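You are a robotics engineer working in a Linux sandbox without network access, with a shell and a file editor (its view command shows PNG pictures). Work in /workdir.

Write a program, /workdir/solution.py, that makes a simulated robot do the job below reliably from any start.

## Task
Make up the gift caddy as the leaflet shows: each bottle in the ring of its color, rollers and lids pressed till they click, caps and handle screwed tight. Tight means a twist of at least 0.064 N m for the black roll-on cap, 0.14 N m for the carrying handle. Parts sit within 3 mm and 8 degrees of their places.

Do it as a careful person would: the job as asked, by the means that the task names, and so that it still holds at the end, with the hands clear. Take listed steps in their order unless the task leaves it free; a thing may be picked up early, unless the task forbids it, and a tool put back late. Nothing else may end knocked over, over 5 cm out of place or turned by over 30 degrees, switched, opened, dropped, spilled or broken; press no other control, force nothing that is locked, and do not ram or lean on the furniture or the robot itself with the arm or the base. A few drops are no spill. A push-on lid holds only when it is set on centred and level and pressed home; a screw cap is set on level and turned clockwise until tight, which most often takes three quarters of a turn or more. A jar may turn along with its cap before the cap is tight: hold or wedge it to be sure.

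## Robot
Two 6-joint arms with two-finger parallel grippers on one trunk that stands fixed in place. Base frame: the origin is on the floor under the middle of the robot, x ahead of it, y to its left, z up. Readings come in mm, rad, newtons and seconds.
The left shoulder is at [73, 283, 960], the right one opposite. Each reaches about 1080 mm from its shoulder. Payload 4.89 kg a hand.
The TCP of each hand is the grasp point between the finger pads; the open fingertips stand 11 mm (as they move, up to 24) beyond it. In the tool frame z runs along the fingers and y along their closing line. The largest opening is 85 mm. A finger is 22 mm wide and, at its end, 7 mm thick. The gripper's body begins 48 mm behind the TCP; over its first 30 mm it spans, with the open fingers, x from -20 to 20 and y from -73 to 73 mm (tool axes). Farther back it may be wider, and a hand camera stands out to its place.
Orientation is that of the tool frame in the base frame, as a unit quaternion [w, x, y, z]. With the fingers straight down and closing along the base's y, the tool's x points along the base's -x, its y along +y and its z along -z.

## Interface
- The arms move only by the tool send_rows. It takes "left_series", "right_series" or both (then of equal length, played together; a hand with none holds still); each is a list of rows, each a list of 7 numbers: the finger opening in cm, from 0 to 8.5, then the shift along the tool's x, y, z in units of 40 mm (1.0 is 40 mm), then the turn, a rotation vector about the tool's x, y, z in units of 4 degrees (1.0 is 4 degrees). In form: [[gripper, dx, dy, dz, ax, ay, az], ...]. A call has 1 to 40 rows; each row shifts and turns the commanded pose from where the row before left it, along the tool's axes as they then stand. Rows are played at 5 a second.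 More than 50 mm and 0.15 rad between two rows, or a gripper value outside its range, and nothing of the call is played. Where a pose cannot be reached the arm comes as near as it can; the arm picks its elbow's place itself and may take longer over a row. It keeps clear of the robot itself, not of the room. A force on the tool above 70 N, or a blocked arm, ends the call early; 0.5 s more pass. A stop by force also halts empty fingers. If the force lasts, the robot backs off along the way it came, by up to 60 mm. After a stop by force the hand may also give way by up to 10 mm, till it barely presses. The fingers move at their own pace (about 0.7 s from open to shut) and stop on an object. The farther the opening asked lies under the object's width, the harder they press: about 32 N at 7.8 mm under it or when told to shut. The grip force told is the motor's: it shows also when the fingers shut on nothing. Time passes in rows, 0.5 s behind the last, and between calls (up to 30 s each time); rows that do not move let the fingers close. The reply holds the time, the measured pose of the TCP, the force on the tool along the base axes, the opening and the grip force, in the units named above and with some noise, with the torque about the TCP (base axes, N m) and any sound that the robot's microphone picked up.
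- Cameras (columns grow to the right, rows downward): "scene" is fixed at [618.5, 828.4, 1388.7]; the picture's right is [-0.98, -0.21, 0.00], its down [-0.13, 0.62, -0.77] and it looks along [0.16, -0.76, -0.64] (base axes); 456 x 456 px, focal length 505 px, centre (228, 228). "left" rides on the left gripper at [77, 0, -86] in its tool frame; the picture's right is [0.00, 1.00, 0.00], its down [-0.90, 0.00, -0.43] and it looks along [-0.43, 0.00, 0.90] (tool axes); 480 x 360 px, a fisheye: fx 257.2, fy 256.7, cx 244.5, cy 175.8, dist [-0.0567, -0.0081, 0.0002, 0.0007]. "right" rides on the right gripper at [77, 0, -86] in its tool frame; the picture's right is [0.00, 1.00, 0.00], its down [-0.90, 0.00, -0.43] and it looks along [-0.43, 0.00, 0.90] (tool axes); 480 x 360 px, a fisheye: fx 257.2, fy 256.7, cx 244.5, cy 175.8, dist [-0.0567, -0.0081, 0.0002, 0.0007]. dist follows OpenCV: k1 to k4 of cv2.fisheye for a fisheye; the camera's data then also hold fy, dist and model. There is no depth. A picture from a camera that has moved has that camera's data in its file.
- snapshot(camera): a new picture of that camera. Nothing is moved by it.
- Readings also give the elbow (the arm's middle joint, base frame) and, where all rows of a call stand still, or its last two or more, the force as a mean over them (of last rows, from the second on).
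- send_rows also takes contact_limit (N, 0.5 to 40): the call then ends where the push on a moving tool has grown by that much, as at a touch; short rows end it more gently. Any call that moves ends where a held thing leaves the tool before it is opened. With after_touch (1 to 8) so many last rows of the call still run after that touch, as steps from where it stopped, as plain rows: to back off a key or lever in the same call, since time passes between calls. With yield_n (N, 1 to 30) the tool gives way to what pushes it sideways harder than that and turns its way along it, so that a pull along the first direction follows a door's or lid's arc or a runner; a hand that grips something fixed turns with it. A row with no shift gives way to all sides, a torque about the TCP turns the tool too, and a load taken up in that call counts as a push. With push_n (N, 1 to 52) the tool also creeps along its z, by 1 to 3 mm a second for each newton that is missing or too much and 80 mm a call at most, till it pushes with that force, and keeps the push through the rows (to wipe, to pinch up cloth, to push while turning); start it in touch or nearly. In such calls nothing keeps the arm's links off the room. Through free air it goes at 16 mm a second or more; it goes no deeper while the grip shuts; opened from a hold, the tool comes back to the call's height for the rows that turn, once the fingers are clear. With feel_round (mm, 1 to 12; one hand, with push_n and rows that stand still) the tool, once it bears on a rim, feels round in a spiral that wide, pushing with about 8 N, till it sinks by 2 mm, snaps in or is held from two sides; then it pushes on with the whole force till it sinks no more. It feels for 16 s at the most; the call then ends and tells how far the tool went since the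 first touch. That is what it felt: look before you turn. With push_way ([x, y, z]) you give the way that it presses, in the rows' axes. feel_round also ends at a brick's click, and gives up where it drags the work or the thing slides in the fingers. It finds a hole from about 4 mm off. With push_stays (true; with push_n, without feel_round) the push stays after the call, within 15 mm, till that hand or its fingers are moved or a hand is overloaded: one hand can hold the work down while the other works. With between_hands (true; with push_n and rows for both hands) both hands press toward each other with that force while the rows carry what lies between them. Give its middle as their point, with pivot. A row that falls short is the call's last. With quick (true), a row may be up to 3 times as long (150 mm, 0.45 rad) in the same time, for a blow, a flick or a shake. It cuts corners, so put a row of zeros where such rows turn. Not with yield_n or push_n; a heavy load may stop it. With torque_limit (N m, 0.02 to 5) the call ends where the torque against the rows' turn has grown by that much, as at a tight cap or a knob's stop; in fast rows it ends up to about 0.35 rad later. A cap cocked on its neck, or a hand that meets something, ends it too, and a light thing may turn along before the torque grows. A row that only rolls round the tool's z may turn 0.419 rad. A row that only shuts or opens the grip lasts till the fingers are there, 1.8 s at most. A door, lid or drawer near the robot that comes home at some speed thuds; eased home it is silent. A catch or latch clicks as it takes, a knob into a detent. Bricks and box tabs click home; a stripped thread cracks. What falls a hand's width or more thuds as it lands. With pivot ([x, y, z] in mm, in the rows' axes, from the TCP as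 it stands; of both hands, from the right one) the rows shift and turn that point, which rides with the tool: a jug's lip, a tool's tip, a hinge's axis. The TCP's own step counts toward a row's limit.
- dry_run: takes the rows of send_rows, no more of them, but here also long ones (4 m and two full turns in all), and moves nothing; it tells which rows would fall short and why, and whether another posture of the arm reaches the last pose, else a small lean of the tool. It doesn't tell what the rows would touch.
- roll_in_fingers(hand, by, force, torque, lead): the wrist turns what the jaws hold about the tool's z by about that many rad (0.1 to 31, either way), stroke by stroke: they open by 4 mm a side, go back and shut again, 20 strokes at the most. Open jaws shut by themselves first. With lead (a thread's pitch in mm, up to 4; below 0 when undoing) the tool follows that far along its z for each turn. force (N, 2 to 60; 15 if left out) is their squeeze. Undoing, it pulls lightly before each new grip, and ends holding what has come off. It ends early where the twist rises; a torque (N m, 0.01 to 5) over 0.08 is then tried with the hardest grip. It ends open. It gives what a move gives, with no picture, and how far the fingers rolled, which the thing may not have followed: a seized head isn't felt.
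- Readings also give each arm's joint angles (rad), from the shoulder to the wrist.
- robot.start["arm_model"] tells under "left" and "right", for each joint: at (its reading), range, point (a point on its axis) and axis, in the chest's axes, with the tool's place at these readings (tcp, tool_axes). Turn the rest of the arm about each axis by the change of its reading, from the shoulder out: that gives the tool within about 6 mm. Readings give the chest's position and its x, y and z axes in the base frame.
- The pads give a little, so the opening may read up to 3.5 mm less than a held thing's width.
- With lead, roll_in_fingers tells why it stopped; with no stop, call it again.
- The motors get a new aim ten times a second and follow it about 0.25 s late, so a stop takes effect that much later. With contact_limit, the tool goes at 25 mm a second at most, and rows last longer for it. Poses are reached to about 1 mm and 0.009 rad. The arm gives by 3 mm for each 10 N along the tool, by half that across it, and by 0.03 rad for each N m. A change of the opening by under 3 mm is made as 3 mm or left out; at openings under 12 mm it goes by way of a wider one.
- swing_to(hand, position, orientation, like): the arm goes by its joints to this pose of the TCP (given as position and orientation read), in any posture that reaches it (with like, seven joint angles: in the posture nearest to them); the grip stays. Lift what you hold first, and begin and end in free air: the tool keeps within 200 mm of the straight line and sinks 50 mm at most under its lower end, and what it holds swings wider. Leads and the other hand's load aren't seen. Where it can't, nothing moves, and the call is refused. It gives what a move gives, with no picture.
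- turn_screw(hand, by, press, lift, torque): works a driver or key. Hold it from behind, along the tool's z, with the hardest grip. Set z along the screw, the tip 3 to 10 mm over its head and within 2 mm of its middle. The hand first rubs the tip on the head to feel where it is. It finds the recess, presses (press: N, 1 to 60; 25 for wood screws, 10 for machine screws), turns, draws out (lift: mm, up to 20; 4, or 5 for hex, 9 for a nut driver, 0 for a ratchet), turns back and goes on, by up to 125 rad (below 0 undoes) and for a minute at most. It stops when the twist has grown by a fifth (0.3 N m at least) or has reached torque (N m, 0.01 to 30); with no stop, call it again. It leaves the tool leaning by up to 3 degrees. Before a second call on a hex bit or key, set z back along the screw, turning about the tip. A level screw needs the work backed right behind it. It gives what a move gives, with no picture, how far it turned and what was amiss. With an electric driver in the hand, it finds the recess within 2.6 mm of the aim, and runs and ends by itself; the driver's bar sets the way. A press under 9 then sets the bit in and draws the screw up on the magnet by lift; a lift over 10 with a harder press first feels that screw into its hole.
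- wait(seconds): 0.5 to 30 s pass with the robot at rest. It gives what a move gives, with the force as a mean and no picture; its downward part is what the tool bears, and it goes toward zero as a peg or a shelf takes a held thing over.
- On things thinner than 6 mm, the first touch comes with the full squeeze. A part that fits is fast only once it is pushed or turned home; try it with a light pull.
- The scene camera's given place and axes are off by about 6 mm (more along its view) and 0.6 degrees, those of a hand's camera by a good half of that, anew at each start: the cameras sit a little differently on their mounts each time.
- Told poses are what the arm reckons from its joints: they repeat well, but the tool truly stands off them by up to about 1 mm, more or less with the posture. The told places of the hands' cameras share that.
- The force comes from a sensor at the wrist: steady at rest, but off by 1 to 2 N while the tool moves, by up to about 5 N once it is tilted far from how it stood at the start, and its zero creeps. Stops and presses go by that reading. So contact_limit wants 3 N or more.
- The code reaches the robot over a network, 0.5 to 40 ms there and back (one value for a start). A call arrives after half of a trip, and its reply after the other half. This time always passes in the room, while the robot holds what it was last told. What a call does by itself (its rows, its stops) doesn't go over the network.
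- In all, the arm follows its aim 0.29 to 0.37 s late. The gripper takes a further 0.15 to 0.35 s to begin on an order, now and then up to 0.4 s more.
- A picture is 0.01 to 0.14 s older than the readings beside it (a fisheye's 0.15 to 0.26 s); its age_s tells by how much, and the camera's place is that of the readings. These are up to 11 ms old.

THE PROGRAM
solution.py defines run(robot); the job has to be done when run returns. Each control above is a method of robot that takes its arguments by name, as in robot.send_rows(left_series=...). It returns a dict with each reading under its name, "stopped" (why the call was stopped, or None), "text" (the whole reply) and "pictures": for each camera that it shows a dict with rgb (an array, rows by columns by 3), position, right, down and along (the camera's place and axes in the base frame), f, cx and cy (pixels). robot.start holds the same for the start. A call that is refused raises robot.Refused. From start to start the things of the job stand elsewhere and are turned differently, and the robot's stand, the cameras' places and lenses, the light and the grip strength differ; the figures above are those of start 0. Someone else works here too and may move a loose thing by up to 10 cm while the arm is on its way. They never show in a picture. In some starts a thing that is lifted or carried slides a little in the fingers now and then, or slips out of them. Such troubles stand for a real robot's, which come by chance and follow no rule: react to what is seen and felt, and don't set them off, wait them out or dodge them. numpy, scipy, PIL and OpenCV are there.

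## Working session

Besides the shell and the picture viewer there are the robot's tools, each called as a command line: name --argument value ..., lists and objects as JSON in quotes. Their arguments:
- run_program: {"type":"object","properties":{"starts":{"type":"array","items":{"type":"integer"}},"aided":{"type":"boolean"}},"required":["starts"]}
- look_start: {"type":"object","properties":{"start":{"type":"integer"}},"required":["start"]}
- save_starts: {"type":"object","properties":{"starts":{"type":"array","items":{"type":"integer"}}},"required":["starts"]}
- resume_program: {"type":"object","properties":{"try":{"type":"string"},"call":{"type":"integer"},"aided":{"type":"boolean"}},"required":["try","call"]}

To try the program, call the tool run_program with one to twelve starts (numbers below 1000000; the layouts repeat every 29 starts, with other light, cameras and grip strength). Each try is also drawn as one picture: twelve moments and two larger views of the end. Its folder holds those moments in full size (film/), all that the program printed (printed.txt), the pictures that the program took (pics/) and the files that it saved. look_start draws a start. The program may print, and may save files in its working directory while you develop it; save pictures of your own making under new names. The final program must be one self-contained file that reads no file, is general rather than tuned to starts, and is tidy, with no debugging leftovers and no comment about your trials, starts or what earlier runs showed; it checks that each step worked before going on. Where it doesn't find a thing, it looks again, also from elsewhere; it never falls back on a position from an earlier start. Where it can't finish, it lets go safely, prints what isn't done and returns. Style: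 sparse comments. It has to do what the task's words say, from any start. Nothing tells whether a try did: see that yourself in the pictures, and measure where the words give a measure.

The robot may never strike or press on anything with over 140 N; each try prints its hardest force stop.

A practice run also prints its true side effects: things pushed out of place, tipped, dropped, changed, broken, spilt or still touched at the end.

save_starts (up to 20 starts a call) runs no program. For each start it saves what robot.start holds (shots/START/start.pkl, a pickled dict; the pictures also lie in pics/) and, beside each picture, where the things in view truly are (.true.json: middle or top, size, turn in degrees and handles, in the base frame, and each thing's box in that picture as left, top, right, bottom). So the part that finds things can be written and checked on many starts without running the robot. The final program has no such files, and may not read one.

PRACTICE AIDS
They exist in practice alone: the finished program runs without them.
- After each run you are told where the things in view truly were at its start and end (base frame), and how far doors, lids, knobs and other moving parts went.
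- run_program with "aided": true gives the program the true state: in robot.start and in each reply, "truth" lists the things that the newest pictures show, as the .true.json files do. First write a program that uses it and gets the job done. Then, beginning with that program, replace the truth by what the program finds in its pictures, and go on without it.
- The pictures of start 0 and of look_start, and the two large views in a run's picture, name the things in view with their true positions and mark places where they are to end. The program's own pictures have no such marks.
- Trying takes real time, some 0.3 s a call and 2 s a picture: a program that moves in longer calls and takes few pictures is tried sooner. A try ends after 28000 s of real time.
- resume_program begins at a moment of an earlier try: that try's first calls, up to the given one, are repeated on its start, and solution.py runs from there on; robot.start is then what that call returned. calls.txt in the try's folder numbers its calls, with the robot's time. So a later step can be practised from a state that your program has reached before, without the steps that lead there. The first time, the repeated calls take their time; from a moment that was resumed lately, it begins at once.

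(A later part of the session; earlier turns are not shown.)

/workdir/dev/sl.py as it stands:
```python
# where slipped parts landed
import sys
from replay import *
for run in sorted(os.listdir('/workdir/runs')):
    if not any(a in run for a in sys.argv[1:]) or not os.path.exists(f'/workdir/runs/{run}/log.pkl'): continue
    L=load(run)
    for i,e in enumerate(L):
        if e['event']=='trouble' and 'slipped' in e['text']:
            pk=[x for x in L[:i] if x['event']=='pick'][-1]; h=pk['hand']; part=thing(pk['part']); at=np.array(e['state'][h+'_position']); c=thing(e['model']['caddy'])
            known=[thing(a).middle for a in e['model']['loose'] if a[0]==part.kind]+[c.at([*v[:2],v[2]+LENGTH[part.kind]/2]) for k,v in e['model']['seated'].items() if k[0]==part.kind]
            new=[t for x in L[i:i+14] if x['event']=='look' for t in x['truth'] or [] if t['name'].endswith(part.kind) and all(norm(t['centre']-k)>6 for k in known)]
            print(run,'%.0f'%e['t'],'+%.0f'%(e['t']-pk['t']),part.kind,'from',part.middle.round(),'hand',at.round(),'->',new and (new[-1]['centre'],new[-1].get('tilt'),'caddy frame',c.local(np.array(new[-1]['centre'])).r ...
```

run_program --starts '[125,126,127,128,129,130,131,132,133,134,135,136]' --aided true

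```text
start 125: the program ran to its end; ended at 1962 s after 1145 calls; force stops 0; side effects: none; picture: runs/032_start125/film.png
truly, at the start (base frame, mm): caddy block middle [746.0, -7.0, 752.0], turned 164.0 degrees; lavender roll-on bottle middle [964.0, 326.0, 777.0], turned -160.0 degrees; tea tree roll-on bottle middle [820.0, 298.0, 787.0], turned -79.0 degrees; rose roll-on bottle middle [926.0, 214.0, 787.0], turned 27.0 degrees; citrus roll-on bottle middle [886.0, 303.0, 787.0], turned -90.0 degrees; honey balm pot middle [958.0, -263.0, 757.0], turned 136.0 degrees; honey balm pot middle [813.0, -275.0, 767.0], turned -90.0 degrees; honey balm pot middle [801.0, -429.0, 757.0], turned 143.0 degrees; small honey dipper middle [893.0, -225.0, 794.0], turned -90.0 degrees; ball roller middle [767.0, 333.0, 758.0], turned 86.0 degrees; black roll-on cap middle [900.0, 422.0, 755.0], turned 147.0 degrees; ball roller middle [835.0, 420.0, 748.0], turned 165.0 degrees; black roll-on cap middle [716.0, 387.0, 765.0], turned 69.0 degrees; ball roller middle [848.0, 350.0, 758.0], turned -77.0 degrees; black roll-on cap middle [810.0, 429.0, 755.0], turned -165.0 degrees; ball roller middle [754.0, 141.0, 748.0], turned 77.0 degrees
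truly, at the end (base frame, mm): caddy block middle [747.0, -7.0, 752.0], turned 164.0 degrees; lavender roll-on bottle middle [815.0, -74.0, 786.0], turned 164.0 degrees; tea tree roll-on bottle middle [760.0, -59.0, 786.0], turned -112.0 degrees; rose roll-on bottle middle [707.0, -43.0, 786.0], turned -1.0 degrees; citrus roll-on bottle middle [653.0, -29.0, 786.0], turned -117.0 degrees; honey balm pot middle [690.0, 56.0, 766.0], turned 165.0 degrees; honey balm pot middle [829.0, 17.0, 766.0], turned -75.0 degrees; honey balm pot middle [759.0, 37.0, 766.0], turned 177.0 degrees; small honey dipper middle [660.0, 21.0, 794.0], turned -43.0 degrees; black roll-on cap middle [707.0, -43.0, 827.0], turned -66.0 degrees; black roll-on cap middle [760.0, -59.0, 827.0], turned -105.0 degrees; black roll-on cap middle [815.0, -74.0, 827.0], turned -30.0 degrees; black roll-on cap middle [653.0, -29.0, 827.0], turned 89.0 degrees; gold balm lid middle [690.0, 56.0, 781.0], turned -71.0 degrees; gold balm lid middle [829.0, 17.0, 781.0], turned -155.0 degrees; gold balm lid middle [759.0, 37.0, 781.0], turned -75.0 degrees
The caddy is made up.
['the roller is not where it was', 'the roller slipped out of the fingers']

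start 126: the program ran to its end; ended at 1887 s after 1134 calls; force stops 0; side effects: none; picture: runs/032_start126/film.png
truly, at the start (base frame, mm): caddy block middle [821.0, 49.0, 752.0], turned 20.0 degrees; lavender roll-on bottle middle [968.0, 308.0, 777.0], turned 7.0 degrees; tea tree roll-on bottle middle [819.0, 469.0, 777.0], turned 54.0 degrees; rose roll-on bottle middle [960.0, 248.0, 777.0], turned -107.0 degrees; citrus roll-on bottle middle [943.0, 385.0, 777.0], turned -153.0 degrees; honey balm pot middle [833.0, -208.0, 767.0], turned 30.0 degrees; honey balm pot middle [655.0, -216.0, 757.0], turned 93.0 degrees; honey balm pot middle [734.0, -376.0, 757.0], turned 99.0 degrees; small honey dipper middle [893.0, -175.0, 794.0], turned -90.0 degrees; ball roller middle [721.0, 479.0, 748.0], turned 141.0 degrees; black roll-on cap middle [843.0, 290.0, 765.0], turned -115.0 degrees; ball roller middle [752.0, 336.0, 758.0], turned 100.0 degrees; black roll-on cap middle [706.0, 304.0, 765.0], turned 84.0 degrees; ball roller middle [880.0, 464.0, 748.0], turned -13.0 degrees; black roll-on cap middle [773.0, 466.0, 755.0], turned -86.0 degrees; ball roller middle [790.0, 143.0, 748.0], turned -68.0 degrees
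truly, at the end (base frame, mm): caddy block middle [821.0, 49.0, 752.0], turned 20.0 degrees; lavender roll-on bottle middle [727.0, 64.0, 786.0], turned 11.0 degrees; tea tree roll-on bottle middle [780.0, 82.0, 786.0], turned 28.0 degrees; rose roll-on bottle middle [831.0, 102.0, 786.0], turned -117.0 degrees; citrus roll-on bottle middle [884.0, 121.0, 786.0], turned -166.0 degrees; honey balm pot middle [770.0, -19.0, 766.0], turned 43.0 degrees; honey balm pot middle [838.0, 6.0, 766.0], turned 95.0 degrees; honey balm pot middle [905.0, 31.0, 766.0], turned 143.0 degrees; small honey dipper middle [908.0, 79.0, 794.0], turned -53.0 degrees; black roll-on cap middle [831.0, 102.0, 827.0], turned 49.0 degrees; black roll-on cap middle [727.0, 64.0, 827.0], turned -108.0 degrees; black roll-on cap middle [884.0, 121.0, 827.0], turned 13.0 degrees; black roll-on cap middle [780.0, 82.0, 827.0], turned 118.0 degrees; gold balm lid middle [770.0, -19.0, 781.0], turned -73.0 degrees; gold balm lid middle [905.0, 31.0, 781.0], turned -66.0 degrees; gold balm lid middle [838.0, 6.0, 781.0], turned -24.0 degrees
The caddy is made up.
[]

start 127: the program ran to its end; ended at 3685 s after 2366 calls; force stops 0; side effects: none; picture: runs/032_start127/film.png
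truly, at the start (base frame, mm): caddy block middle [822.0, 35.0, 752.0], turned -87.0 degrees; lavender roll-on bottle middle [886.0, 297.0, 787.0], turned -90.0 degrees; tea tree roll-on bottle middle [836.0, 359.0, 787.0], turned 122.0 degrees; rose roll-on bottle middle [983.0, 250.0, 753.0], turned -101.0 degrees; citrus roll-on bottle middle [968.0, 353.0, 753.0], turned 91.0 degrees; honey balm pot middle [952.0, -137.0, 761.0], turned 27.0 degrees; honey balm pot middle [838.0, -154.0, 767.0], turned -78.0 degrees; honey balm pot middle [809.0, -367.0, 757.0], turned -5.0 degrees; small honey dipper middle [893.0, -175.0, 794.0], turned -90.0 degrees; ball roller middle [713.0, 481.0, 748.0], turned 129.0 degrees; black roll-on cap middle [825.0, 431.0, 765.0], turned -83.0 degrees; ball roller middle [763.0, 380.0, 758.0], turned -15.0 degrees; black roll-on cap middle [780.0, 325.0, 765.0], turned 100.0 degrees; ball roller middle [852.0, 311.0, 758.0], turned -11.0 degrees; black roll-on cap middle [879.0, 480.0, 755.0], turned -124.0 degrees; ball roller middle [813.0, 188.0, 748.0], turned 81.0 degrees
truly, at the end (base frame, mm): caddy block middle [823.0, 34.0, 752.0], turned -87.0 degrees; lavender roll-on bottle middle [863.0, 121.0, 786.0], turned -109.0 degrees; tea tree roll-on bottle middle [868.0, 65.0, 786.0], turned 85.0 degrees; rose roll-on bottle middle [870.0, 9.0, 786.0], turned 23.0 degrees; citrus roll-on bottle middle [875.0, -47.0, 786.0], turned -153.0 degrees; honey balm pot middle [782.0, -40.0, 766.0], turned 33.0 degrees; honey balm pot middle [777.0, 31.0, 766.0], turned -66.0 degrees; honey balm pot middle [774.0, 103.0, 766.0], turned 39.0 degrees; small honey dipper middle [826.0, -58.0, 794.0], turned -91.0 degrees;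 black roll-on cap middle [863.0, 121.0, 827.0], turned 70.0 degrees; ball roller middle [740.0, -231.0, 761.0], turned -11.0 degrees; black roll-on cap middle [868.0, 65.0, 827.0], turned -106.0 degrees; black roll-on cap middle [870.0, 9.0, 827.0], turned 20.0 degrees; black roll-on cap middle [762.0, 173.0, 753.0], turned 0.0 degrees; gold balm lid middle [774.0, 103.0, 781.0], turned -177.0 degrees; gold balm lid middle [777.0, 31.0, 781.0], turned -157.0 degrees
Not done: citrus roller, citrus cap
['the bottle slipped out of the fingers', 'the roller does not find its seat', 'the roller does not find its seat', 'the roller does not find its seat', 'the roller does not find its seat', 'the roller slipped out of the fingers']

start 128: the program ran to its end; ended at 1751 s after 1061 calls; force stops 0; side effects: none; picture: runs/032_start128/film.png
truly, at the start (base frame, mm): caddy block middle [768.0, -9.0, 752.0], turned 87.0 degrees; lavender roll-on bottle middle [951.0, 270.0, 777.0], turned -115.0 degrees; tea tree roll-on bottle middle [886.0, 359.0, 787.0], turned -90.0 degrees; rose roll-on bottle middle [963.0, 194.0, 777.0], turned 178.0 degrees; citrus roll-on bottle middle [950.0, 324.0, 777.0], turned -159.0 degrees; honey balm pot middle [813.0, -200.0, 767.0], turned -90.0 degrees; honey balm pot middle [813.0, -275.0, 767.0], turned -90.0 degrees; honey balm pot middle [787.0, -400.0, 765.0], turned 157.0 degrees; small honey dipper middle [893.0, -225.0, 794.0], turned -90.0 degrees; ball roller middle [821.0, 241.0, 758.0], turned -55.0 degrees; black roll-on cap middle [817.0, 425.0, 753.0], turned -4.0 degrees; ball roller middle [707.0, 274.0, 758.0], turned -6.0 degrees; black roll-on cap middle [832.0, 290.0, 765.0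], turned -118.0 degrees; ball roller middle [897.0, 425.0, 748.0], turned 124.0 degrees; black roll-on cap middle [762.0, 262.0, 765.0], turned -143.0 degrees; ball roller middle [746.0, 146.0, 748.0], turned 109.0 degrees
truly, at the end (base frame, mm): caddy block middle [769.0, -10.0, 752.0], turned 87.0 degrees; lavender roll-on bottle middle [718.0, -91.0, 786.0], turned 167.0 degrees; tea tree roll-on bottle middle [721.0, -35.0, 786.0], turned -141.0 degrees; rose roll-on bottle middle [725.0, 20.0, 786.0], turned 162.0 degrees; citrus roll-on bottle middle [728.0, 76.0, 786.0], turned 159.0 degrees; honey balm pot middle [815.0, -12.0, 766.0], turned -78.0 degrees; honey balm pot middle [811.0, -84.0, 766.0], turned -74.0 degrees; honey balm pot middle [819.0, 59.0, 766.0], turned -48.0 degrees; small honey dipper middle [777.0, 82.0, 794.0], turned -67.0 degrees; black roll-on cap middle [728.0, 76.0, 827.0], turned -3.0 degrees; black roll-on cap middle [718.0, -91.0, 827.0], turned 25.0 degrees; black roll-on cap middle [725.0, 20.0, 827.0], turned 11.0 degrees; black roll-on cap middle [721.0, -35.0, 827.0], turned 72.0 degrees; gold balm lid middle [811.0, -84.0, 781.0], turned -15.0 degrees; gold balm lid middle [819.0, 59.0, 781.0], turned -145.0 degrees; gold balm lid middle [815.0, -12.0, 781.0], turned -26.0 degrees
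The caddy is made up.
[]

start 129: the program ran to its end; ended at 1995 s after 1204 calls; force stops 0; side effects: none; picture: runs/032_start129/film.png
truly, at the start (base frame, mm): caddy block middle [791.0, 48.0, 752.0], turned 73.0 degrees; lavender roll-on bottle middle [953.0, 334.0, 777.0], turned 158.0 degrees; tea tree roll-on bottle middle [857.0, 471.0, 777.0], turned -112.0 degrees; rose roll-on bottle middle [944.0, 268.0, 777.0], turned -88.0 degrees; citrus roll-on bottle middle [941.0, 384.0, 777.0], turned -149.0 degrees; honey balm pot middle [813.0, -150.0, 767.0], turned -90.0 degrees; honey balm pot middle [656.0, -169.0, 757.0], turned 91.0 degrees; honey balm pot middle [760.0, -381.0, 757.0], turned 150.0 degrees; small honey dipper middle [893.0, -175.0, 794.0], turned -90.0 degrees; ball roller middle [728.0, 465.0, 748.0], turned -73.0 degrees; black roll-on cap middle [911.0, 468.0, 755.0], turned 26.0 degrees; ball roller middle [769.0, 314.0, 758.0], turned 156.0 degrees; black roll-on cap middle [780.0, 426.0, 765.0], turned -10.0 degrees; ball roller middle [865.0, 320.0, 758.0], turned 57.0 degrees; black roll-on cap middle [827.0, 345.0, 765.0], turned 144.0 degrees; ball roller middle [765.0, 224.0, 758.0], turned 49.0 degrees
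truly, at the end (base frame, mm): caddy block middle [791.0, 49.0, 752.0], turned 73.0 degrees; lavender roll-on bottle middle [722.0, -17.0, 786.0], turned 164.0 degrees; tea tree roll-on bottle middle [740.0, 36.0, 786.0], turned 176.0 degrees; rose roll-on bottle middle [755.0, 89.0, 786.0], turned -80.0 degrees; citrus roll-on bottle middle [772.0, 144.0, 786.0], turned -138.0 degrees; honey balm pot middle [834.0, 36.0, 766.0], turned -87.0 degrees; honey balm pot middle [812.0, -33.0, 766.0], turned 102.0 degrees; honey balm pot middle [857.0, 104.0, 766.0], turned -152.0 degrees; small honey dipper middle [822.0, 136.0, 794.0], turned -89.0 degrees; black roll-on cap middle [772.0, 144.0, 827.0], turned 121.0 degrees; black roll-on cap middle [755.0, 89.0, 827.0], turned 152.0 degrees; black roll-on cap middle [740.0, 36.0, 827.0], turned -73.0 degrees; black roll-on cap middle [722.0, -17.0, 827.0], turned 66.0 degrees; gold balm lid middle [834.0, 36.0, 781.0], turned -128.0 degrees; gold balm lid middle [857.0, 104.0, 781.0], turned -89.0 degrees; gold balm lid middle [812.0, -33.0, 781.0], turned -83.0 degrees
The caddy is made up.
['the roller slipped out of the fingers', 'the cap is not where it was', 'the lid slipped out of the fingers']

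start 130: the program ran to its end; ended at 2133 s after 1237 calls; force stops 0; side effects: none; picture: runs/032_start130/film.png
truly, at the start (base frame, mm): caddy block middle [741.0, -30.0, 752.0], turned 7.0 degrees; lavender roll-on bottle middle [921.0, 200.0, 787.0], turned -30.0 degrees; tea tree roll-on bottle middle [847.0, 211.0, 787.0], turned -103.0 degrees; rose roll-on bottle middle [981.0, 147.0, 753.0], turned -90.0 degrees; citrus roll-on bottle middle [886.0, 253.0, 787.0], turned -90.0 degrees; honey balm pot middle [660.0, -269.0, 757.0], turned -40.0 degrees; honey balm pot middle [836.0, -356.0, 767.0], turned -100.0 degrees; honey balm pot middle [815.0, -438.0, 767.0], turned -89.0 degrees; small honey dipper middle [893.0, -277.0, 794.0], turned -90.0 degrees; ball roller middle [698.0, 310.0, 758.0], turned 102.0 degrees; black roll-on cap middle [917.0, 368.0, 755.0], turned 126.0 degrees; ball roller middle [839.0, 259.0, 758.0], turned -34.0 degrees; black roll-on cap middle [821.0, 368.0, 755.0], turned -167.0 degrees; ball roller middle [768.0, 256.0, 758.0], turned -120.0 degrees; black roll-on cap middle [728.0, 380.0, 755.0], turned -173.0 degrees; ball roller middle [768.0, 89.0, 748.0], turned 52.0 degrees
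truly, at the end (base frame, mm): caddy block middle [742.0, -30.0, 752.0], turned 7.0 degrees; lavender roll-on bottle middle [654.0, 6.0, 786.0], turned -44.0 degrees; tea tree roll-on bottle middle [709.0, 13.0, 786.0], turned -119.0 degrees; rose roll-on bottle middle [766.0, 18.0, 786.0], turned -119.0 degrees; citrus roll-on bottle middle [821.0, 25.0, 786.0], turned -110.0 degrees; honey balm pot middle [748.0, -76.0, 766.0], turned -21.0 degrees; honey balm pot middle [820.0, -68.0, 766.0], turned -86.0 degrees; honey balm pot middle [676.0, -84.0, 766.0], turned -58.0 degrees; small honey dipper middle [834.0, -22.0, 794.0], turned -3.0 degrees; black roll-on cap middle [766.0, 18.0, 827.0], turned -142.0 degrees; black roll-on cap middle [821.0, 25.0, 827.0], turned -68.0 degrees; black roll-on cap middle [654.0, 6.0, 827.0], turned -10.0 degrees; black roll-on cap middle [709.0, 13.0, 827.0], turned 78.0 degrees; gold balm lid middle [748.0, -76.0, 781.0], turned 44.0 degrees; gold balm lid middle [676.0, -84.0, 781.0], turned -135.0 degrees; gold balm lid middle [820.0, -68.0, 781.0], turned 13.0 degrees
The caddy is made up.
['the bottle slipped out of the fingers', 'the dipper is not where it was']

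start 131: the program ran to its end; ended at 2651 s after 1607 calls; force stops 0; side effects: none; picture: runs/032_start131/film.png
truly, at the start (base frame, mm): caddy block middle [839.0, -55.0, 752.0], turned -93.0 degrees; lavender roll-on bottle middle [980.0, 260.0, 753.0], turned 87.0 degrees; tea tree roll-on bottle middle [752.0, 401.0, 753.0], turned 0.0 degrees; rose roll-on bottle middle [948.0, 212.0, 777.0], turned 44.0 degrees; citrus roll-on bottle middle [981.0, 186.0, 753.0], turned -89.0 degrees; honey balm pot middle [813.0, -250.0, 767.0], turned -90.0 degrees; honey balm pot middle [964.0, -320.0, 757.0], turned 63.0 degrees; honey balm pot middle [785.0, -486.0, 757.0], turned -118.0 degrees; small honey dipper middle [893.0, -275.0, 794.0], turned -90.0 degrees; ball roller middle [767.0, 306.0, 758.0], turned -62.0 degrees; black roll-on cap middle [839.0, 277.0, 765.0], turned -89.0 degrees; ball roller middle [877.0, 370.0, 748.0], turned 145.0 degrees; black roll-on cap middle [803.0, 376.0, 755.0], turned -55.0 degrees; ball roller middle [752.0, 207.0, 758.0], turned 50.0 degrees; black roll-on cap middle [862.0, 223.0, 765.0], turned -42.0 degrees; ball roller middle [810.0, 101.0, 750.0], turned -167.0 degrees
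truly, at the end (base frame, mm): caddy block middle [838.0, -55.0, 752.0], turned -93.0 degrees; lavender roll-on bottle middle [888.0, 26.0, 786.0], turned -134.0 degrees; tea tree roll-on bottle middle [886.0, -31.0, 786.0], turned 83.0 degrees; rose roll-on bottle middle [883.0, -86.0, 786.0], turned -14.0 degrees; citrus roll-on bottle middle [879.0, -141.0, 786.0], turned -99.0 degrees; honey balm pot middle [796.0, 19.0, 766.0], turned -76.0 degrees; honey balm pot middle [789.0, -124.0, 766.0], turned 78.0 degrees; honey balm pot middle [792.0, -53.0, 766.0], turned -83.0 degrees; small honey dipper middle [829.0, -147.0, 793.0], turned -87.0 degrees; black roll-on cap middle [888.0, 26.0, 827.0], turned 62.0 degrees; ball roller middle [997.0, -42.0, 748.0], turned -72.0 degrees; black roll-on cap middle [803.0, 376.0, 755.0], turned -55.0 degrees; black roll-on cap middle [879.0, -141.0, 827.0], turned 118.0 degrees; black roll-on cap middle [883.0, -86.0, 827.0], turned -45.0 degrees; gold balm lid middle [789.0, -124.0, 781.0], turned -111.0 degrees; gold balm lid middle [792.0, -53.0, 781.0], turned 57.0 degrees
Not done: green roller, green cap
['the bottle is not where it was', 'the roller slipped out of the fingers', 'the roller does not find its seat', 'the roller does not find its seat', 'no grasp reaches the roller', 'no grasp reaches the roller']

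start 132: the program ran to its end; ended at 2380 s after 1387 calls; force stops 0; side effects: none; picture: runs/032_start132/film.png
truly, at the start (base frame, mm): caddy block middle [731.0, -63.0, 752.0], turned -86.0 degrees; lavender roll-on bottle middle [950.0, 210.0, 777.0], turned -102.0 degrees; tea tree roll-on bottle middle [908.0, 385.0, 753.0], turned -177.0 degrees; rose roll-on bottle middle [954.0, 147.0, 777.0], turned 17.0 degrees; citrus roll-on bottle middle [975.0, 255.0, 753.0], turned -93.0 degrees; honey balm pot middle [813.0, -250.0, 767.0], turned -90.0 degrees; honey balm pot middle [813.0, -325.0, 767.0], turned -90.0 degrees; honey balm pot middle [813.0, -400.0, 767.0], turned -90.0 degrees; small honey dipper middle [893.0, -275.0, 794.0], turned -90.0 degrees; ball roller middle [866.0, 231.0, 758.0], turned -146.0 degrees; black roll-on cap middle [776.0, 218.0, 765.0], turned 165.0 degrees; ball roller middle [730.0, 356.0, 748.0], turned 75.0 degrees; black roll-on cap middle [719.0, 384.0, 755.0], turned 170.0 degrees; ball roller middle [848.0, 277.0, 758.0], turned 157.0 degrees; black roll-on cap middle [825.0, 225.0, 765.0], turned -121.0 degrees; ball roller middle [733.0, 141.0, 765.0], turned -90.0 degrees
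truly, at the end (base frame, mm): caddy block middle [732.0, -63.0, 752.0], turned -86.0 degrees; lavender roll-on bottle middle [772.0, 24.0, 786.0], turned -101.0 degrees; tea tree roll-on bottle middle [776.0, -31.0, 786.0], turned 67.0 degrees; rose roll-on bottle middle [779.0, -87.0, 786.0], turned -12.0 degrees; citrus roll-on bottle middle [784.0, -143.0, 786.0], turned -67.0 degrees; honey balm pot middle [681.0, 7.0, 766.0], turned -62.0 degrees; honey balm pot middle [687.0, -66.0, 766.0], turned -47.0 degrees; honey balm pot middle [691.0, -137.0, 766.0], turned -48.0 degrees; small honey dipper middle [735.0, -154.0, 794.0], turned -76.0 degrees; black roll-on cap middle [784.0, -143.0, 827.0], turned -30.0 degrees; black roll-on cap middle [776.0, -31.0, 827.0], turned -46.0 degrees; black roll-on cap middle [779.0, -87.0, 827.0], turned 20.0 degrees; black roll-on cap middle [772.0, 24.0, 827.0], turned -138.0 degrees; gold balm lid middle [681.0, 7.0, 781.0], turned 41.0 degrees; gold balm lid middle [687.0, -66.0, 781.0], turned 54.0 degrees; gold balm lid middle [691.0, -137.0, 781.0], turned -177.0 degrees
The caddy is made up.
['the bottle is not where it was', 'the bottle does not find its seat', 'the bottle does not find its seat']

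start 133: the program ran to its end; ended at 1890 s after 1131 calls; force stops 0; side effects: none; picture: runs/032_start133/film.png
truly, at the start (base frame, mm): caddy block middle [786.0, -2.0, 752.0], turned 119.0 degrees; lavender roll-on bottle middle [886.0, 247.0, 787.0], turned -90.0 degrees; tea tree roll-on bottle middle [813.0, 431.0, 777.0], turned -77.0 degrees; rose roll-on bottle middle [951.0, 184.0, 777.0], turned -53.0 degrees; citrus roll-on bottle middle [916.0, 299.0, 787.0], turned 23.0 degrees; honey balm pot middle [835.0, -193.0, 767.0], turned -34.0 degrees; honey balm pot middle [813.0, -275.0, 767.0], turned -90.0 degrees; honey balm pot middle [780.0, -388.0, 767.0], turned 164.0 degrees; small honey dipper middle [893.0, -225.0, 794.0], turned -90.0 degrees; ball roller middle [772.0, 298.0, 758.0], turned 59.0 degrees; black roll-on cap middle [699.0, 264.0, 765.0], turned 3.0 degrees; ball roller middle [892.0, 415.0, 748.0], turned -94.0 degrees; black roll-on cap middle [769.0, 374.0, 765.0], turned 177.0 degrees; ball roller middle [772.0, 264.0, 758.0], turned 6.0 degrees; black roll-on cap middle [808.0, 247.0, 765.0], turned -90.0 degrees; ball roller middle [733.0, 191.0, 765.0], turned -90.0 degrees
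truly, at the end (base frame, mm): caddy block middle [786.0, -3.0, 752.0], turned 119.0 degrees; lavender roll-on bottle middle [787.0, -99.0, 786.0], turned -118.0 degrees; tea tree roll-on bottle middle [759.0, -50.0, 786.0], turned -125.0 degrees; rose roll-on bottle middle [732.0, -1.0, 786.0], turned -69.0 degrees; citrus roll-on bottle middle [705.0, 48.0, 786.0], turned 13.0 degrees; honey balm pot middle [827.0, 19.0, 766.0], turned -36.0 degrees; honey balm pot middle [861.0, -43.0, 766.0], turned -71.0 degrees; honey balm pot middle [792.0, 84.0, 766.0], turned -147.0 degrees; small honey dipper middle [745.0, 79.0, 794.0], turned -74.0 degrees; black roll-on cap middle [787.0, -99.0, 827.0], turned 157.0 degrees; black roll-on cap middle [759.0, -50.0, 827.0], turned -47.0 degrees; black roll-on cap middle [705.0, 48.0, 827.0], turned 73.0 degrees; black roll-on cap middle [732.0, -1.0, 827.0], turned 89.0 degrees; gold balm lid middle [861.0, -43.0, 781.0], turned 70.0 degrees; gold balm lid middle [827.0, 19.0, 781.0], turned 50.0 degrees; gold balm lid middle [792.0, 84.0, 781.0], turned -163.0 degrees
The caddy is made up.
['the roller is not where it was', 'the handle is not where it was']

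start 134: the program ran to its end; ended at 2199 s after 1344 calls; force stops 0; side effects: roller0 on the floor; picture: runs/032_start134/film.png
truly, at the start (base frame, mm): caddy block middle [806.0, 39.0, 752.0], turned -88.0 degrees; lavender roll-on bottle middle [886.0, 297.0, 787.0], turned -90.0 degrees; tea tree roll-on bottle middle [819.0, 483.0, 753.0], turned 2.0 degrees; rose roll-on bottle middle [977.0, 285.0, 763.0], turned -89.0 degrees; citrus roll-on bottle middle [968.0, 384.0, 777.0], turned -129.0 degrees; honey balm pot middle [966.0, -231.0, 757.0], turned -81.0 degrees; honey balm pot middle [795.0, -229.0, 767.0], turned -89.0 degrees; honey balm pot middle [796.0, -304.0, 767.0], turned -89.0 degrees; small honey dipper middle [874.0, -178.0, 794.0], turned -89.0 degrees; ball roller middle [795.0, 472.0, 750.0], turned -116.0 degrees; black roll-on cap middle [852.0, 485.0, 755.0], turned -93.0 degrees; ball roller middle [775.0, 393.0, 758.0], turned 36.0 degrees; black roll-on cap middle [833.0, 362.0, 765.0], turned -40.0 degrees; ball roller middle [702.0, 307.0, 758.0], turned 58.0 degrees; black roll-on cap middle [808.0, 297.0, 765.0], turned -90.0 degrees; ball roller middle [757.0, 193.0, 748.0], turned 124.0 degrees
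truly, at the end (base frame, mm): caddy block middle [805.0, 39.0, 752.0], turned -87.0 degrees; lavender roll-on bottle middle [848.0, 125.0, 786.0], turned -105.0 degrees; tea tree roll-on bottle middle [849.0, 69.0, 786.0], turned -56.0 degrees; rose roll-on bottle middle [853.0, 12.0, 786.0], turned -63.0 degrees; citrus roll-on bottle middle [855.0, -43.0, 786.0], turned 176.0 degrees; honey balm pot middle [762.0, -35.0, 766.0], turned -64.0 degrees; honey balm pot middle [759.0, 37.0, 766.0], turned -58.0 degrees; honey balm pot middle [756.0, 109.0, 766.0], turned -58.0 degrees; small honey dipper middle [807.0, -53.0, 794.0], turned -81.0 degrees; black roll-on cap middle [852.0, 485.0, 755.0], turned -93.0 degrees; black roll-on cap middle [853.0, 12.0, 827.0], turned 114.0 degrees; black roll-on cap middle [848.0, 125.0, 827.0], turned 89.0 degrees; black roll-on cap middle [849.0, 69.0, 827.0], turned 171.0 degrees; gold balm lid middle [756.0, 109.0, 781.0], turned -85.0 degrees; gold balm lid middle [762.0, -35.0, 781.0], turned -120.0 degrees; gold balm lid middle [759.0, 37.0, 781.0], turned -90.0 degrees
Not done: citrus roller, citrus cap
['the roller slipped out of the fingers', 'the roller slipped out of the fingers', 'no citrus roller was found', 'no citrus roller was found', 'no citrus roller was found']

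start 135: the program ran to its end; ended at 1986 s after 1148 calls; force stops 0; side effects: none; picture: runs/032_start135/film.png
truly, at the start (base frame, mm): caddy block middle [734.0, 76.0, 752.0], turned 169.0 degrees; lavender roll-on bottle middle [960.0, 275.0, 777.0], turned -80.0 degrees; tea tree roll-on bottle middle [796.0, 411.0, 787.0], turned -150.0 degrees; rose roll-on bottle middle [918.0, 256.0, 787.0], turned 2.0 degrees; citrus roll-on bottle middle [950.0, 385.0, 777.0], turned 66.0 degrees; honey balm pot middle [813.0, -150.0, 767.0], turned -90.0 degrees; honey balm pot middle [813.0, -225.0, 767.0], turned -90.0 degrees; honey balm pot middle [747.0, -394.0, 757.0], turned 139.0 degrees; small honey dipper middle [893.0, -175.0, 794.0], turned -90.0 degrees; ball roller middle [771.0, 466.0, 748.0], turned -136.0 degrees; black roll-on cap middle [813.0, 469.0, 755.0], turned 119.0 degrees; ball roller middle [777.0, 306.0, 758.0], turned 12.0 degrees; black roll-on cap middle [851.0, 319.0, 765.0], turned 100.0 degrees; ball roller middle [870.0, 462.0, 748.0], turned -5.0 degrees; black roll-on cap middle [917.0, 462.0, 755.0], turned 114.0 degrees; ball roller middle [840.0, 200.0, 748.0], turned -67.0 degrees
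truly, at the end (base frame, mm): caddy block middle [735.0, 77.0, 752.0], turned 169.0 degrees; lavender roll-on bottle middle [809.0, 15.0, 786.0], turned -123.0 degrees; tea tree roll-on bottle middle [754.0, 26.0, 786.0], turned 179.0 degrees; rose roll-on bottle middle [698.0, 37.0, 786.0], turned -7.0 degrees; citrus roll-on bottle middle [643.0, 47.0, 786.0], turned 33.0 degrees; honey balm pot middle [815.0, 108.0, 766.0], turned -78.0 degrees; honey balm pot middle [743.0, 122.0, 766.0], turned -60.0 degrees; honey balm pot middle [673.0, 136.0, 766.0], turned -156.0 degrees; small honey dipper middle [645.0, 97.0, 794.0], turned -52.0 degrees; black roll-on cap middle [698.0, 37.0, 827.0], turned -153.0 degrees; black roll-on cap middle [754.0, 26.0, 827.0], turned -98.0 degrees; black roll-on cap middle [643.0, 47.0, 827.0], turned -143.0 degrees; black roll-on cap middle [809.0, 15.0, 827.0], turned -23.0 degrees; gold balm lid middle [815.0, 108.0, 781.0], turned 101.0 degrees; gold balm lid middle [673.0, 136.0, 781.0], turned 54.0 degrees; gold balm lid middle [743.0, 122.0, 781.0], turned -161.0 degrees
The caddy is made up.
[]

start 136: the program ran to its end; ended at 2011 s after 1226 calls; force stops 0; side effects: none; picture: runs/032_start136/film.png
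truly, at the start (base frame, mm): caddy block middle [810.0, 20.0, 752.0], turned -3.0 degrees; lavender roll-on bottle middle [887.0, 256.0, 787.0], turned -85.0 degrees; tea tree roll-on bottle middle [782.0, 407.0, 777.0], turned 135.0 degrees; rose roll-on bottle middle [978.0, 268.0, 753.0], turned -85.0 degrees; citrus roll-on bottle middle [942.0, 328.0, 777.0], turned 166.0 degrees; honey balm pot middle [813.0, -200.0, 767.0], turned -90.0 degrees; honey balm pot middle [952.0, -238.0, 762.0], turned 88.0 degrees; honey balm pot middle [757.0, -327.0, 767.0], turned -163.0 degrees; small honey dipper middle [893.0, -225.0, 794.0], turned -90.0 degrees; ball roller middle [828.0, 266.0, 758.0], turned 33.0 degrees; black roll-on cap middle [785.0, 241.0, 765.0], turned -97.0 degrees; ball roller middle [709.0, 241.0, 758.0], turned -13.0 degrees; black roll-on cap middle [702.0, 347.0, 765.0], turned 122.0 degrees; ball roller middle [728.0, 423.0, 748.0], turned -16.0 degrees; black roll-on cap middle [840.0, 372.0, 765.0], turned -109.0 degrees; ball roller middle [771.0, 124.0, 748.0], turned -142.0 degrees
truly, at the end (base frame, mm): caddy block middle [811.0, 19.0, 752.0], turned -3.0 degrees; lavender roll-on bottle middle [730.0, 69.0, 786.0], turned -111.0 degrees; tea tree roll-on bottle middle [787.0, 66.0, 786.0], turned 106.0 degrees; rose roll-on bottle middle [842.0, 63.0, 786.0], turned 150.0 degrees; citrus roll-on bottle middle [898.0, 60.0, 786.0], turned 148.0 degrees; honey balm pot middle [738.0, -23.0, 766.0], turned -87.0 degrees; honey balm pot middle [881.0, -31.0, 766.0], turned 96.0 degrees; honey balm pot middle [810.0, -27.0, 766.0], turned -147.0 degrees; small honey dipper middle [903.0, 11.0, 794.0], turned -52.0 degrees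; black roll-on cap middle [730.0, 69.0, 827.0], turned 67.0 degrees; black roll-on cap middle [898.0, 60.0, 827.0], turned -90.0 degrees; black roll-on cap middle [842.0, 63.0, 827.0], turned 55.0 degrees; black roll-on cap middle [787.0, 66.0, 827.0], turned 77.0 degrees; gold balm lid middle [810.0, -27.0, 781.0], turned 5.0 degrees; gold balm lid middle [738.0, -23.0, 781.0], turned -154.0 degrees; gold balm lid middle [881.0, -31.0, 781.0], turned -137.0 degrees
The caddy is made up.
['the roller is not where it was']
```

```bash
cd /workdir/dev; export OPENBLAS_NUM_THREADS=1; tail -3 t6.log; cat mkr31.log | tail -3; python summ.py 032 | cut -c1-260; python sl.py 032 2>&1 | tail -20 | cut -c1-220
```

```text
12258 0.80 64 171 96 123 79 271 186 64 32 168 57 145 75 64 89 78 64 92 117
14705 0.90 60 161 84 112 72 246 166 59 29 159 51 133 68 58 83 73 63 84 103
17074 55 149 77 105 66 215 153 55 26 156 51 123 65 54 79 67 59 78 97
031_start122 547 26
031_start123 534 26
031_start124 662 28
125 9.7:.43 9.6:.33 9.5:.33 9.7:.40 25.1:.24 snaps 7 | b1111 r1111 c1111 p111 l111 d1 h1 | merit 0.7 [] real 3134 cpu 115
126 9.7:.50 9.5:.24 9.6:.38 9.5:.38 25.1:.35 snaps 7 | b1111 r1111 c1111 p111 l111 d1 h1 | merit 0.57 [] real 3169 cpu 95
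127 9.5:.35 9.4:.32 9.5:.41 25.1:.31 snaps 6 | b1111 r11111139XXXXX c111 p111 l111 d1 h1 | merit 0.78 [] real 6238 cpu 169
128 9.5:.46 9.6:.44 9.5:.22 9.5:.27 25.2:.23 snaps 7 | b1111 r1111 c1111 p111 l111 d1 h1 | merit 0.76 [] real 2855 cpu 80
129 9.6:.31 9.6:.28 9.6:.27 9.6:.44 25.2:.29 snaps 7 | b1111 r1111 c1111 p111 l111 d2 h1 | merit 0.67 [] real 3172 cpu 102
130 9.4:.21 9.6:.33 9.7:.28 9.6:.38 25.2:.39 snaps 7 | b1111 r1111 c1111 p111 l111 d1 h1 | merit 0.55 [] real 3356 cpu 132
131 9.5:.26 9.4:.47 9.5:.43 25.1:.28 snaps 6 | b1111 r12311 c111 p111 l111 d1 h61 | merit 0.68 [] real 4237 cpu 164
132 9.5:.38 9.6:.32 9.6:.25 9.4:.19 25.1:.36 snaps 7 | b111111 r1111 c1111 p111 l111 d1 h1 | merit 0.44 [] real 3782 cpu 143
133 9.6:.33 9.6:.50 9.6:.21 9.5:.42 25.2:.40 snaps 7 | b1111 r1111 c1111 p111 l111 d1 h1 | merit 0.64 [] real 3016 cpu 106
134 9.5:.50 9.4:.15 9.5:.15 25.1:.31 snaps 6 | b1111 r111 c111 p111 l111 d1 h1 | merit 0.77 [] real 3306 cpu 136
135 9.5:.29 9.5:.20 9.7:.41 9.5:.38 25.1:.22 snaps 7 | b1111 r1111 c1111 p111 l111 d1 h2 | merit 0.59 [] real 3454 cpu 113
136 9.6:.41 9.7:.44 9.7:.31 9.5:.40 25.3:.36 snaps 7 | b1111 r1111 c1111 p111 l111 d1 h1 | merit 0.54 [] real 3288 cpu 126
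032_start125 565 +22 roller from [836. 421. 748.] hand [646. 234. 826.] -> ([672.0, 266.0, 748.0], 90, 'caddy frame', array([ 145., -243.,    8.]))
032_start127 200 +15 bottle from [983. 249. 753.] hand [825. 175. 836.] -> ([878.0, 176.0, 753.0], 90, 'caddy frame', array([-138.,   63.,   13.]))
032_start127 1191 +261 roller from [691.  90. 751.] hand [686.  91. 818.] -> ([719.0, 49.0, 748.0], 90, 'caddy frame', array([ -20., -103.,    8.]))
032_start129 362 +12 roller from [728. 465. 748.] hand [741. 404. 897.] -> ([733.0, 576.0, 748.0], 90, 'caddy frame', array([486., 212.,   8.]))
032_start129 1554 +10 lid from [ 733. -225.  756.] hand [ 730. -225.  817.] -> []
032_start130 237 +12 bottle from [670. 450. 753.] hand [689. 444. 890.] -> ([763.0, 19.0, 826.0], 1, 'caddy frame', array([28., 46., 86.]))
032_start131 542 +13 roller from [876. 370. 748.] hand [886. 251. 861.] -> ([997.0, -42.0, 748.0], 89, 'caddy frame', array([-23., 158.,   8.]))
032_start134 413 +12 roller from [775. 392. 758.] hand [786. 360. 892.] -> ([849.0, 69.0, 859.0], 1, 'caddy frame', array([-28.,  44., 118.]))
032_start134 534 +18 roller from [795. 472. 751.] hand [682. 262. 834.] -> ([407.0, 673.0, 8.0], 90, 'caddy frame', array([-651., -371., -733.]))
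```

```bash
cd /workdir/runs/032_start127; grep -v '#' log.txt | grep -n -A200 'roller' | sed -n 1,110p | cut -c1-200
```

```text
1:  59.7 survey [822.44, 34.23, 739.18] {'bottle': 4, 'roller': 4, 'cap': 4, 'pot': 3, 'lid': 3, 'dipper': 1, 'handle': 1} [('bottle board', array([807., 324.])), ('pot board', array([ 808., -226.]))]
2-  59.7 -- lavender bottle (-84, 46) real 114 cpu 15
3-  80.3 pick left bottle [885.8, 296.4, 787.0] [0.0, -0.0, 1.0] lean 0 open 44
4-  90.7  got 25.9
5-  97.1  gauge dp [-0.45, -0.02, -0.25] da 0.1 target [0.12, 0.6] agree [0.68, 0.55, 0.95, 0.9]
6- 100.0  gauge dp [-0.1, 0.01, 0.11] da 0.0 target [-0.11, -0.08] agree [0.5, 0.46, 0.88, 0.9]
7- 112.3  confirm bottle [-0.11, -0.31, -0.07] tilt 0.7 agree 0.67 merit 1.25
8- 112.3 -- lavender bottle (-84, 46) real 189 cpu 16
9- 112.3 -- green bottle (-28, 46) real 189 cpu 16
10- 122.8 pick left bottle [835.7, 358.5, 787.0] [0.0, -0.0, 1.0] lean 0 open 44
11- 132.4  got 25.9
12- 145.0  gauge dp [-0.28, -0.0, -0.5] da 0.1 target [0.14, -0.3] agree [0.65, 0.74, 0.92, 0.54]
13- 148.1  gauge dp [-0.04, -0.0, -0.15] da 0.0 target [0.27, 0.05] agree [0.63, 0.71, 0.88, 0.46]
14- 166.0  confirm bottle [0.03, 0.18, -0.53] tilt 0.8 agree 0.69 merit 1.30
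15- 166.0 -- green bottle (-28, 46) real 366 cpu 26
16- 166.0 -- rose bottle (28, 46) real 366 cpu 26
17- 184.9 pick left bottle [983.3, 249.4, 753.0] [0.98, -0.2, 0.0] lean 0 open 44
18- 193.3  got 25.3
19- 199.6 TROUBLE the bottle slipped out of the fingers
20- 204.8 -- rose bottle (28, 46) real 437 cpu 40
21- 241.4 pick left bottle [878.6, 174.6, 753.0] [0.93, -0.37, 0.0] lean 0 open 31
22- 251.2  got 25.6
23- 270.9 put down [660.0, 150.0, 753.0] [1.0, 0.0, 0.0]
24- 270.9 -- rose bottle (28, 46) real 547 cpu 54
25- 281.6 pick left bottle [659.0, 144.6, 753.0] [1.0, -0.01, 0.0] lean 45 open 44
26- 291.8  got 25.6
27- 306.0  gauge dp [-0.13, -0.0, 0.24] da 0.0 target [0.51, 0.38] agree [0.5, 0.55, 0.92, 0.83]
28- 308.9  gauge dp [-0.51, 0.07, 2.81] da 0.1 target [0.04, 0.27] agree [0.51, 0.6, 0.92, 0.84]
29- 321.2  confirm bottle [-0.03, 0.24, -0.14] tilt 0.4 agree 0.63 merit 1.11
30- 321.2 -- rose bottle (28, 46) real 641 cpu 56
31- 321.2 -- citrus bottle (84, 46) real 641 cpu 56
32- 338.3 pick left bottle [968.8, 352.2, 753.0] [1.0, 0.01, 0.0] lean 0 open 44
33- 348.5  got 25.6
34- 370.1 put down [670.0, -20.0, 753.0] [0.71, -0.71, 0.0]
35- 370.1 -- citrus bottle (84, 46) real 727 cpu 68
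36- 383.6 pick right bottle [669.8, -19.8, 753.0] [-0.7, 0.71, 0.0] lean 45 open 44
37- 394.0  got 25.6
38- 403.6  gauge dp [0.0, 0.0, 0.0] da 0.0 target [-0.28, 0.54] agree [0.5, 0.35, 0.87, 0.84]
39- 406.5  gauge dp [0.0, 0.0, 0.0] da 0.0 target [0.04, -0.19] agree [0.46, 0.25, 0.86, 0.82]
40- 418.9  confirm bottle [1.11, 0.22, -0.51] tilt 1.8 agree 0.50 merit 0.99
41- 418.9 -- citrus bottle (84, 46) real 802 cpu 70
42: 418.9 -- lavender roller (-84, 46) real 802 cpu 70
43: 430.2 pick left roller [851.5, 310.8, 758.0] [0.17, 0.99, -0.0] lean 45 open 26
44- 440.0  got 15.7
45- 449.8  gauge dp [0.22, 0.01, 0.23] da 0.1 target [0.15, -0.77] agree [0.69, 0.35, 0.78, 0.84]
46- 452.8  gauge dp [-0.01, 0.01, 0.05] da 0.0 target [0.15, -0.61] agree [0.86, 0.37, 0.79, 0.84]
47: 464.1  confirm roller [-0.15, -0.25, -1.79] tilt 1.7 agree 0.82 merit 1.07
48: 464.1 -- lavender roller (-84, 46) real 872 cpu 72
49: 486.8 -- green roller (-28, 46) real 905 cpu 72
50: 499.3 pick left roller [712.5, 480.2, 748.0] [0.62, -0.78, 0.0] lean 45 open 34
51- 509.9  got 16.0
52- 520.0  gauge dp [0.12, 0.01, 0.22] da 0.0 target [0.3, 0.31] agree [0.64, 0.56, 0.78, 0.84]
53- 523.0  gauge dp [0.27, 0.02, 0.19] da 0.0 target [0.46, 0.35] agree [0.65, 0.47, 0.82, 0.83]
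54: 534.4  confirm roller [-0.13, 0.15, -1.16] tilt 1.7 agree 0.80 merit 1.04
55: 534.4 -- green roller (-28, 46) real 974 cpu 75
56: 557.1 -- rose roller (28, 46) real 1008 cpu 75
57: 571.5 pick left roller [813.0, 187.6, 748.0] [-0.15, -0.99, 0.0] lean 15 open 34
58- 581.5  got 16.0
59- 591.2  gauge dp [0.24, 0.01, 0.14] da 0.0 target [-0.03, 0.72] agree [0.76, 0.11, 0.71, 0.83]
60- 594.3  gauge dp [0.38, 0.0, 0.18] da 0.0 target [0.25, 0.24] agree [0.77, 0.05, 0.69, 0.8]
61: 605.6  confirm roller [-0.49, -0.16, -2.35] tilt 3.0 agree 0.86 merit 1.13
62: 605.6 -- rose roller (28, 46) real 1083 cpu 77
63: 629.6 -- citrus roller (84, 46) real 1119 cpu 77
64: 643.4 pick left roller [762.2, 379.0, 758.0] [-0.28, -0.96, 0.0] lean 15 open 34
65- 653.2  got 16.0
66- 663.1  gauge dp [0.98, 0.01, 0.75] da 0.0 target [0.45, 0.09] agree [0.75, 0.54, 0.67, 0.76]
67- 666.1  gauge dp [0.39, 0.02, 0.27] da 0.0 target [1.12, -0.34] agree [0.82, 0.01, 0.64, 0.77]
68: 737.5 TROUBLE the roller does not find its seat
69: 742.5 -- citrus roller (84, 46) real 1274 cpu 80
70- 745.4  gauge dp [0.23, 0.0, 0.38] da 0.0 target [0.09, -0.64] agree [0.8, 0.48, 0.66, 0.76]
71- 748.6  gauge dp [0.01, 0.01, 0.01] da 0.0 target [0.94, -0.16] agree [0.84, 0.01, 0.63, 0.77]
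72: 888.8 TROUBLE the roller does not find its seat
73: 894.0 -- citrus roller (84, 46) real 1509 cpu 81
74- 915.1 put down [690.0, 90.0, 751.0] [0.0, 0.0, 1.0]
75: 915.1 -- citrus roller (84, 46) real 1539 cpu 87
76: 930.2 pick left roller [691.0, 89.9, 751.0] [-0.0, -0.0, 1.0] lean 15 open 34
77- 939.8  got 16.0
78- 951.3  gauge dp [0.07, -0.0, 0.09] da 0.0 target [0.19, -0.66] agree [0.81, 0.37, 0.81, 0.78]
79- 954.4  gauge dp [0.14, 0.0, 0.09] da 0.0 target [0.94, -0.41] agree [0.85, 0.11, 0.83, 0.79]
80:1026.0 TROUBLE the roller does not find its seat
81:1031.2 -- citrus roller (84, 46) real 1703 cpu 90
82-1034.1  gauge dp [-0.07, -0.01, -0.06] da 0.0 target [0.6, -0.47] agree [0.81, 0.11, 0.8, 0.78]
83-1037.1  gauge dp [0.12, -0.01, 0.1] da 0.0 target [0.46, -0.38] agree [0.85, 0.27, 0.82, 0.78]
84:1177.1 TROUBLE the roller does not find its seat
85:1182.3 -- citrus roller (84, 46) real 1975 cpu 92
86:1191.3 TROUBLE the roller slipped out of the fingers
87:1194.0 -- citrus roller (84, 46) real 1995 cpu 98
88:1279.5 pick left roller [718.2, 48.3, 748.0] [-0.57, 0.82, 0.0] lean 45 open 26
89-1289.2  got 16.0
90-1299.5  gauge dp [0.01, 0.01, 0.08] da 0.0 target [1.63, -0.07] agree [0.84, 0.74, 0.78, 0.76]
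91-1302.4  gauge dp [-0.03, -0.01, 0.04] da 0.0 target [0.11, -0.38] agree [0.85, 0.65, 0.81, 0.76]
92:1373.9 TROUBLE the roller does not find its seat
93:1379.1 -- citrus roller (84, 46) real 2244 cpu 110
94-1382.0  gauge dp [-0.04, 0.0, 0.15] da 0.0 target [-0.11, -0.17] agree [0.83, 0.79, 0.79, 0.78]
95-1385.0  gauge dp [0.01, 0.01, 0.03] da 0.0 target [0.19, -0.06] agree [0.85, 0.37, 0.8, 0.79]
96:1525.1 TROUBLE the roller does not find its seat
97:1530.3 -- citrus roller (84, 46) real 2460 cpu 111
98-1548.7 put down [690.0, 90.0, 751.0] [0.0, 0.0, 1.0]
99:1548.7 -- citrus roller (84, 46) real 2484 cpu 116
100:1562.9 pick right roller [689.2, 90.8, 751.0] [-0.0, -0.0, 1.0] lean 0 open 34
101-1573.1  got 16.0
102-1583.2  gauge dp [0.13, -0.0, 0.12] da 0.0 target [-0.46, 0.12] agree [0.85, 0.22, 0.7, 0.72]
103-1586.1  gauge dp [-0.08, -0.0, 0.03] da 0.0 target [-0.05, -0.19] agree [0.86, 0.42, 0.77, 0.72]
104:1663.9 TROUBLE the roller does not find its seat
105:1669.2 -- citrus roller (84, 46) real 2641 cpu 118
106-1672.0  gauge dp [0.1, -0.01, 0.12] da 0.1 target [0.38, -0.16] agree [0.85, 0.21, 0.72, 0.71]
107-1675.0  gauge dp [-0.15, 0.01, -0.05] da 0.0 target [0.01, -0.45] agree [0.86, 0.51, 0.76, 0.71]
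108:1848.8 TROUBLE the roller does not find its seat
109:1853.8 -- citrus roller (84, 46) real 2906 cpu 119
110-1875.1 put down [810.0, -240.0, 761.0] [0.0, 0.0, 1.0]
```

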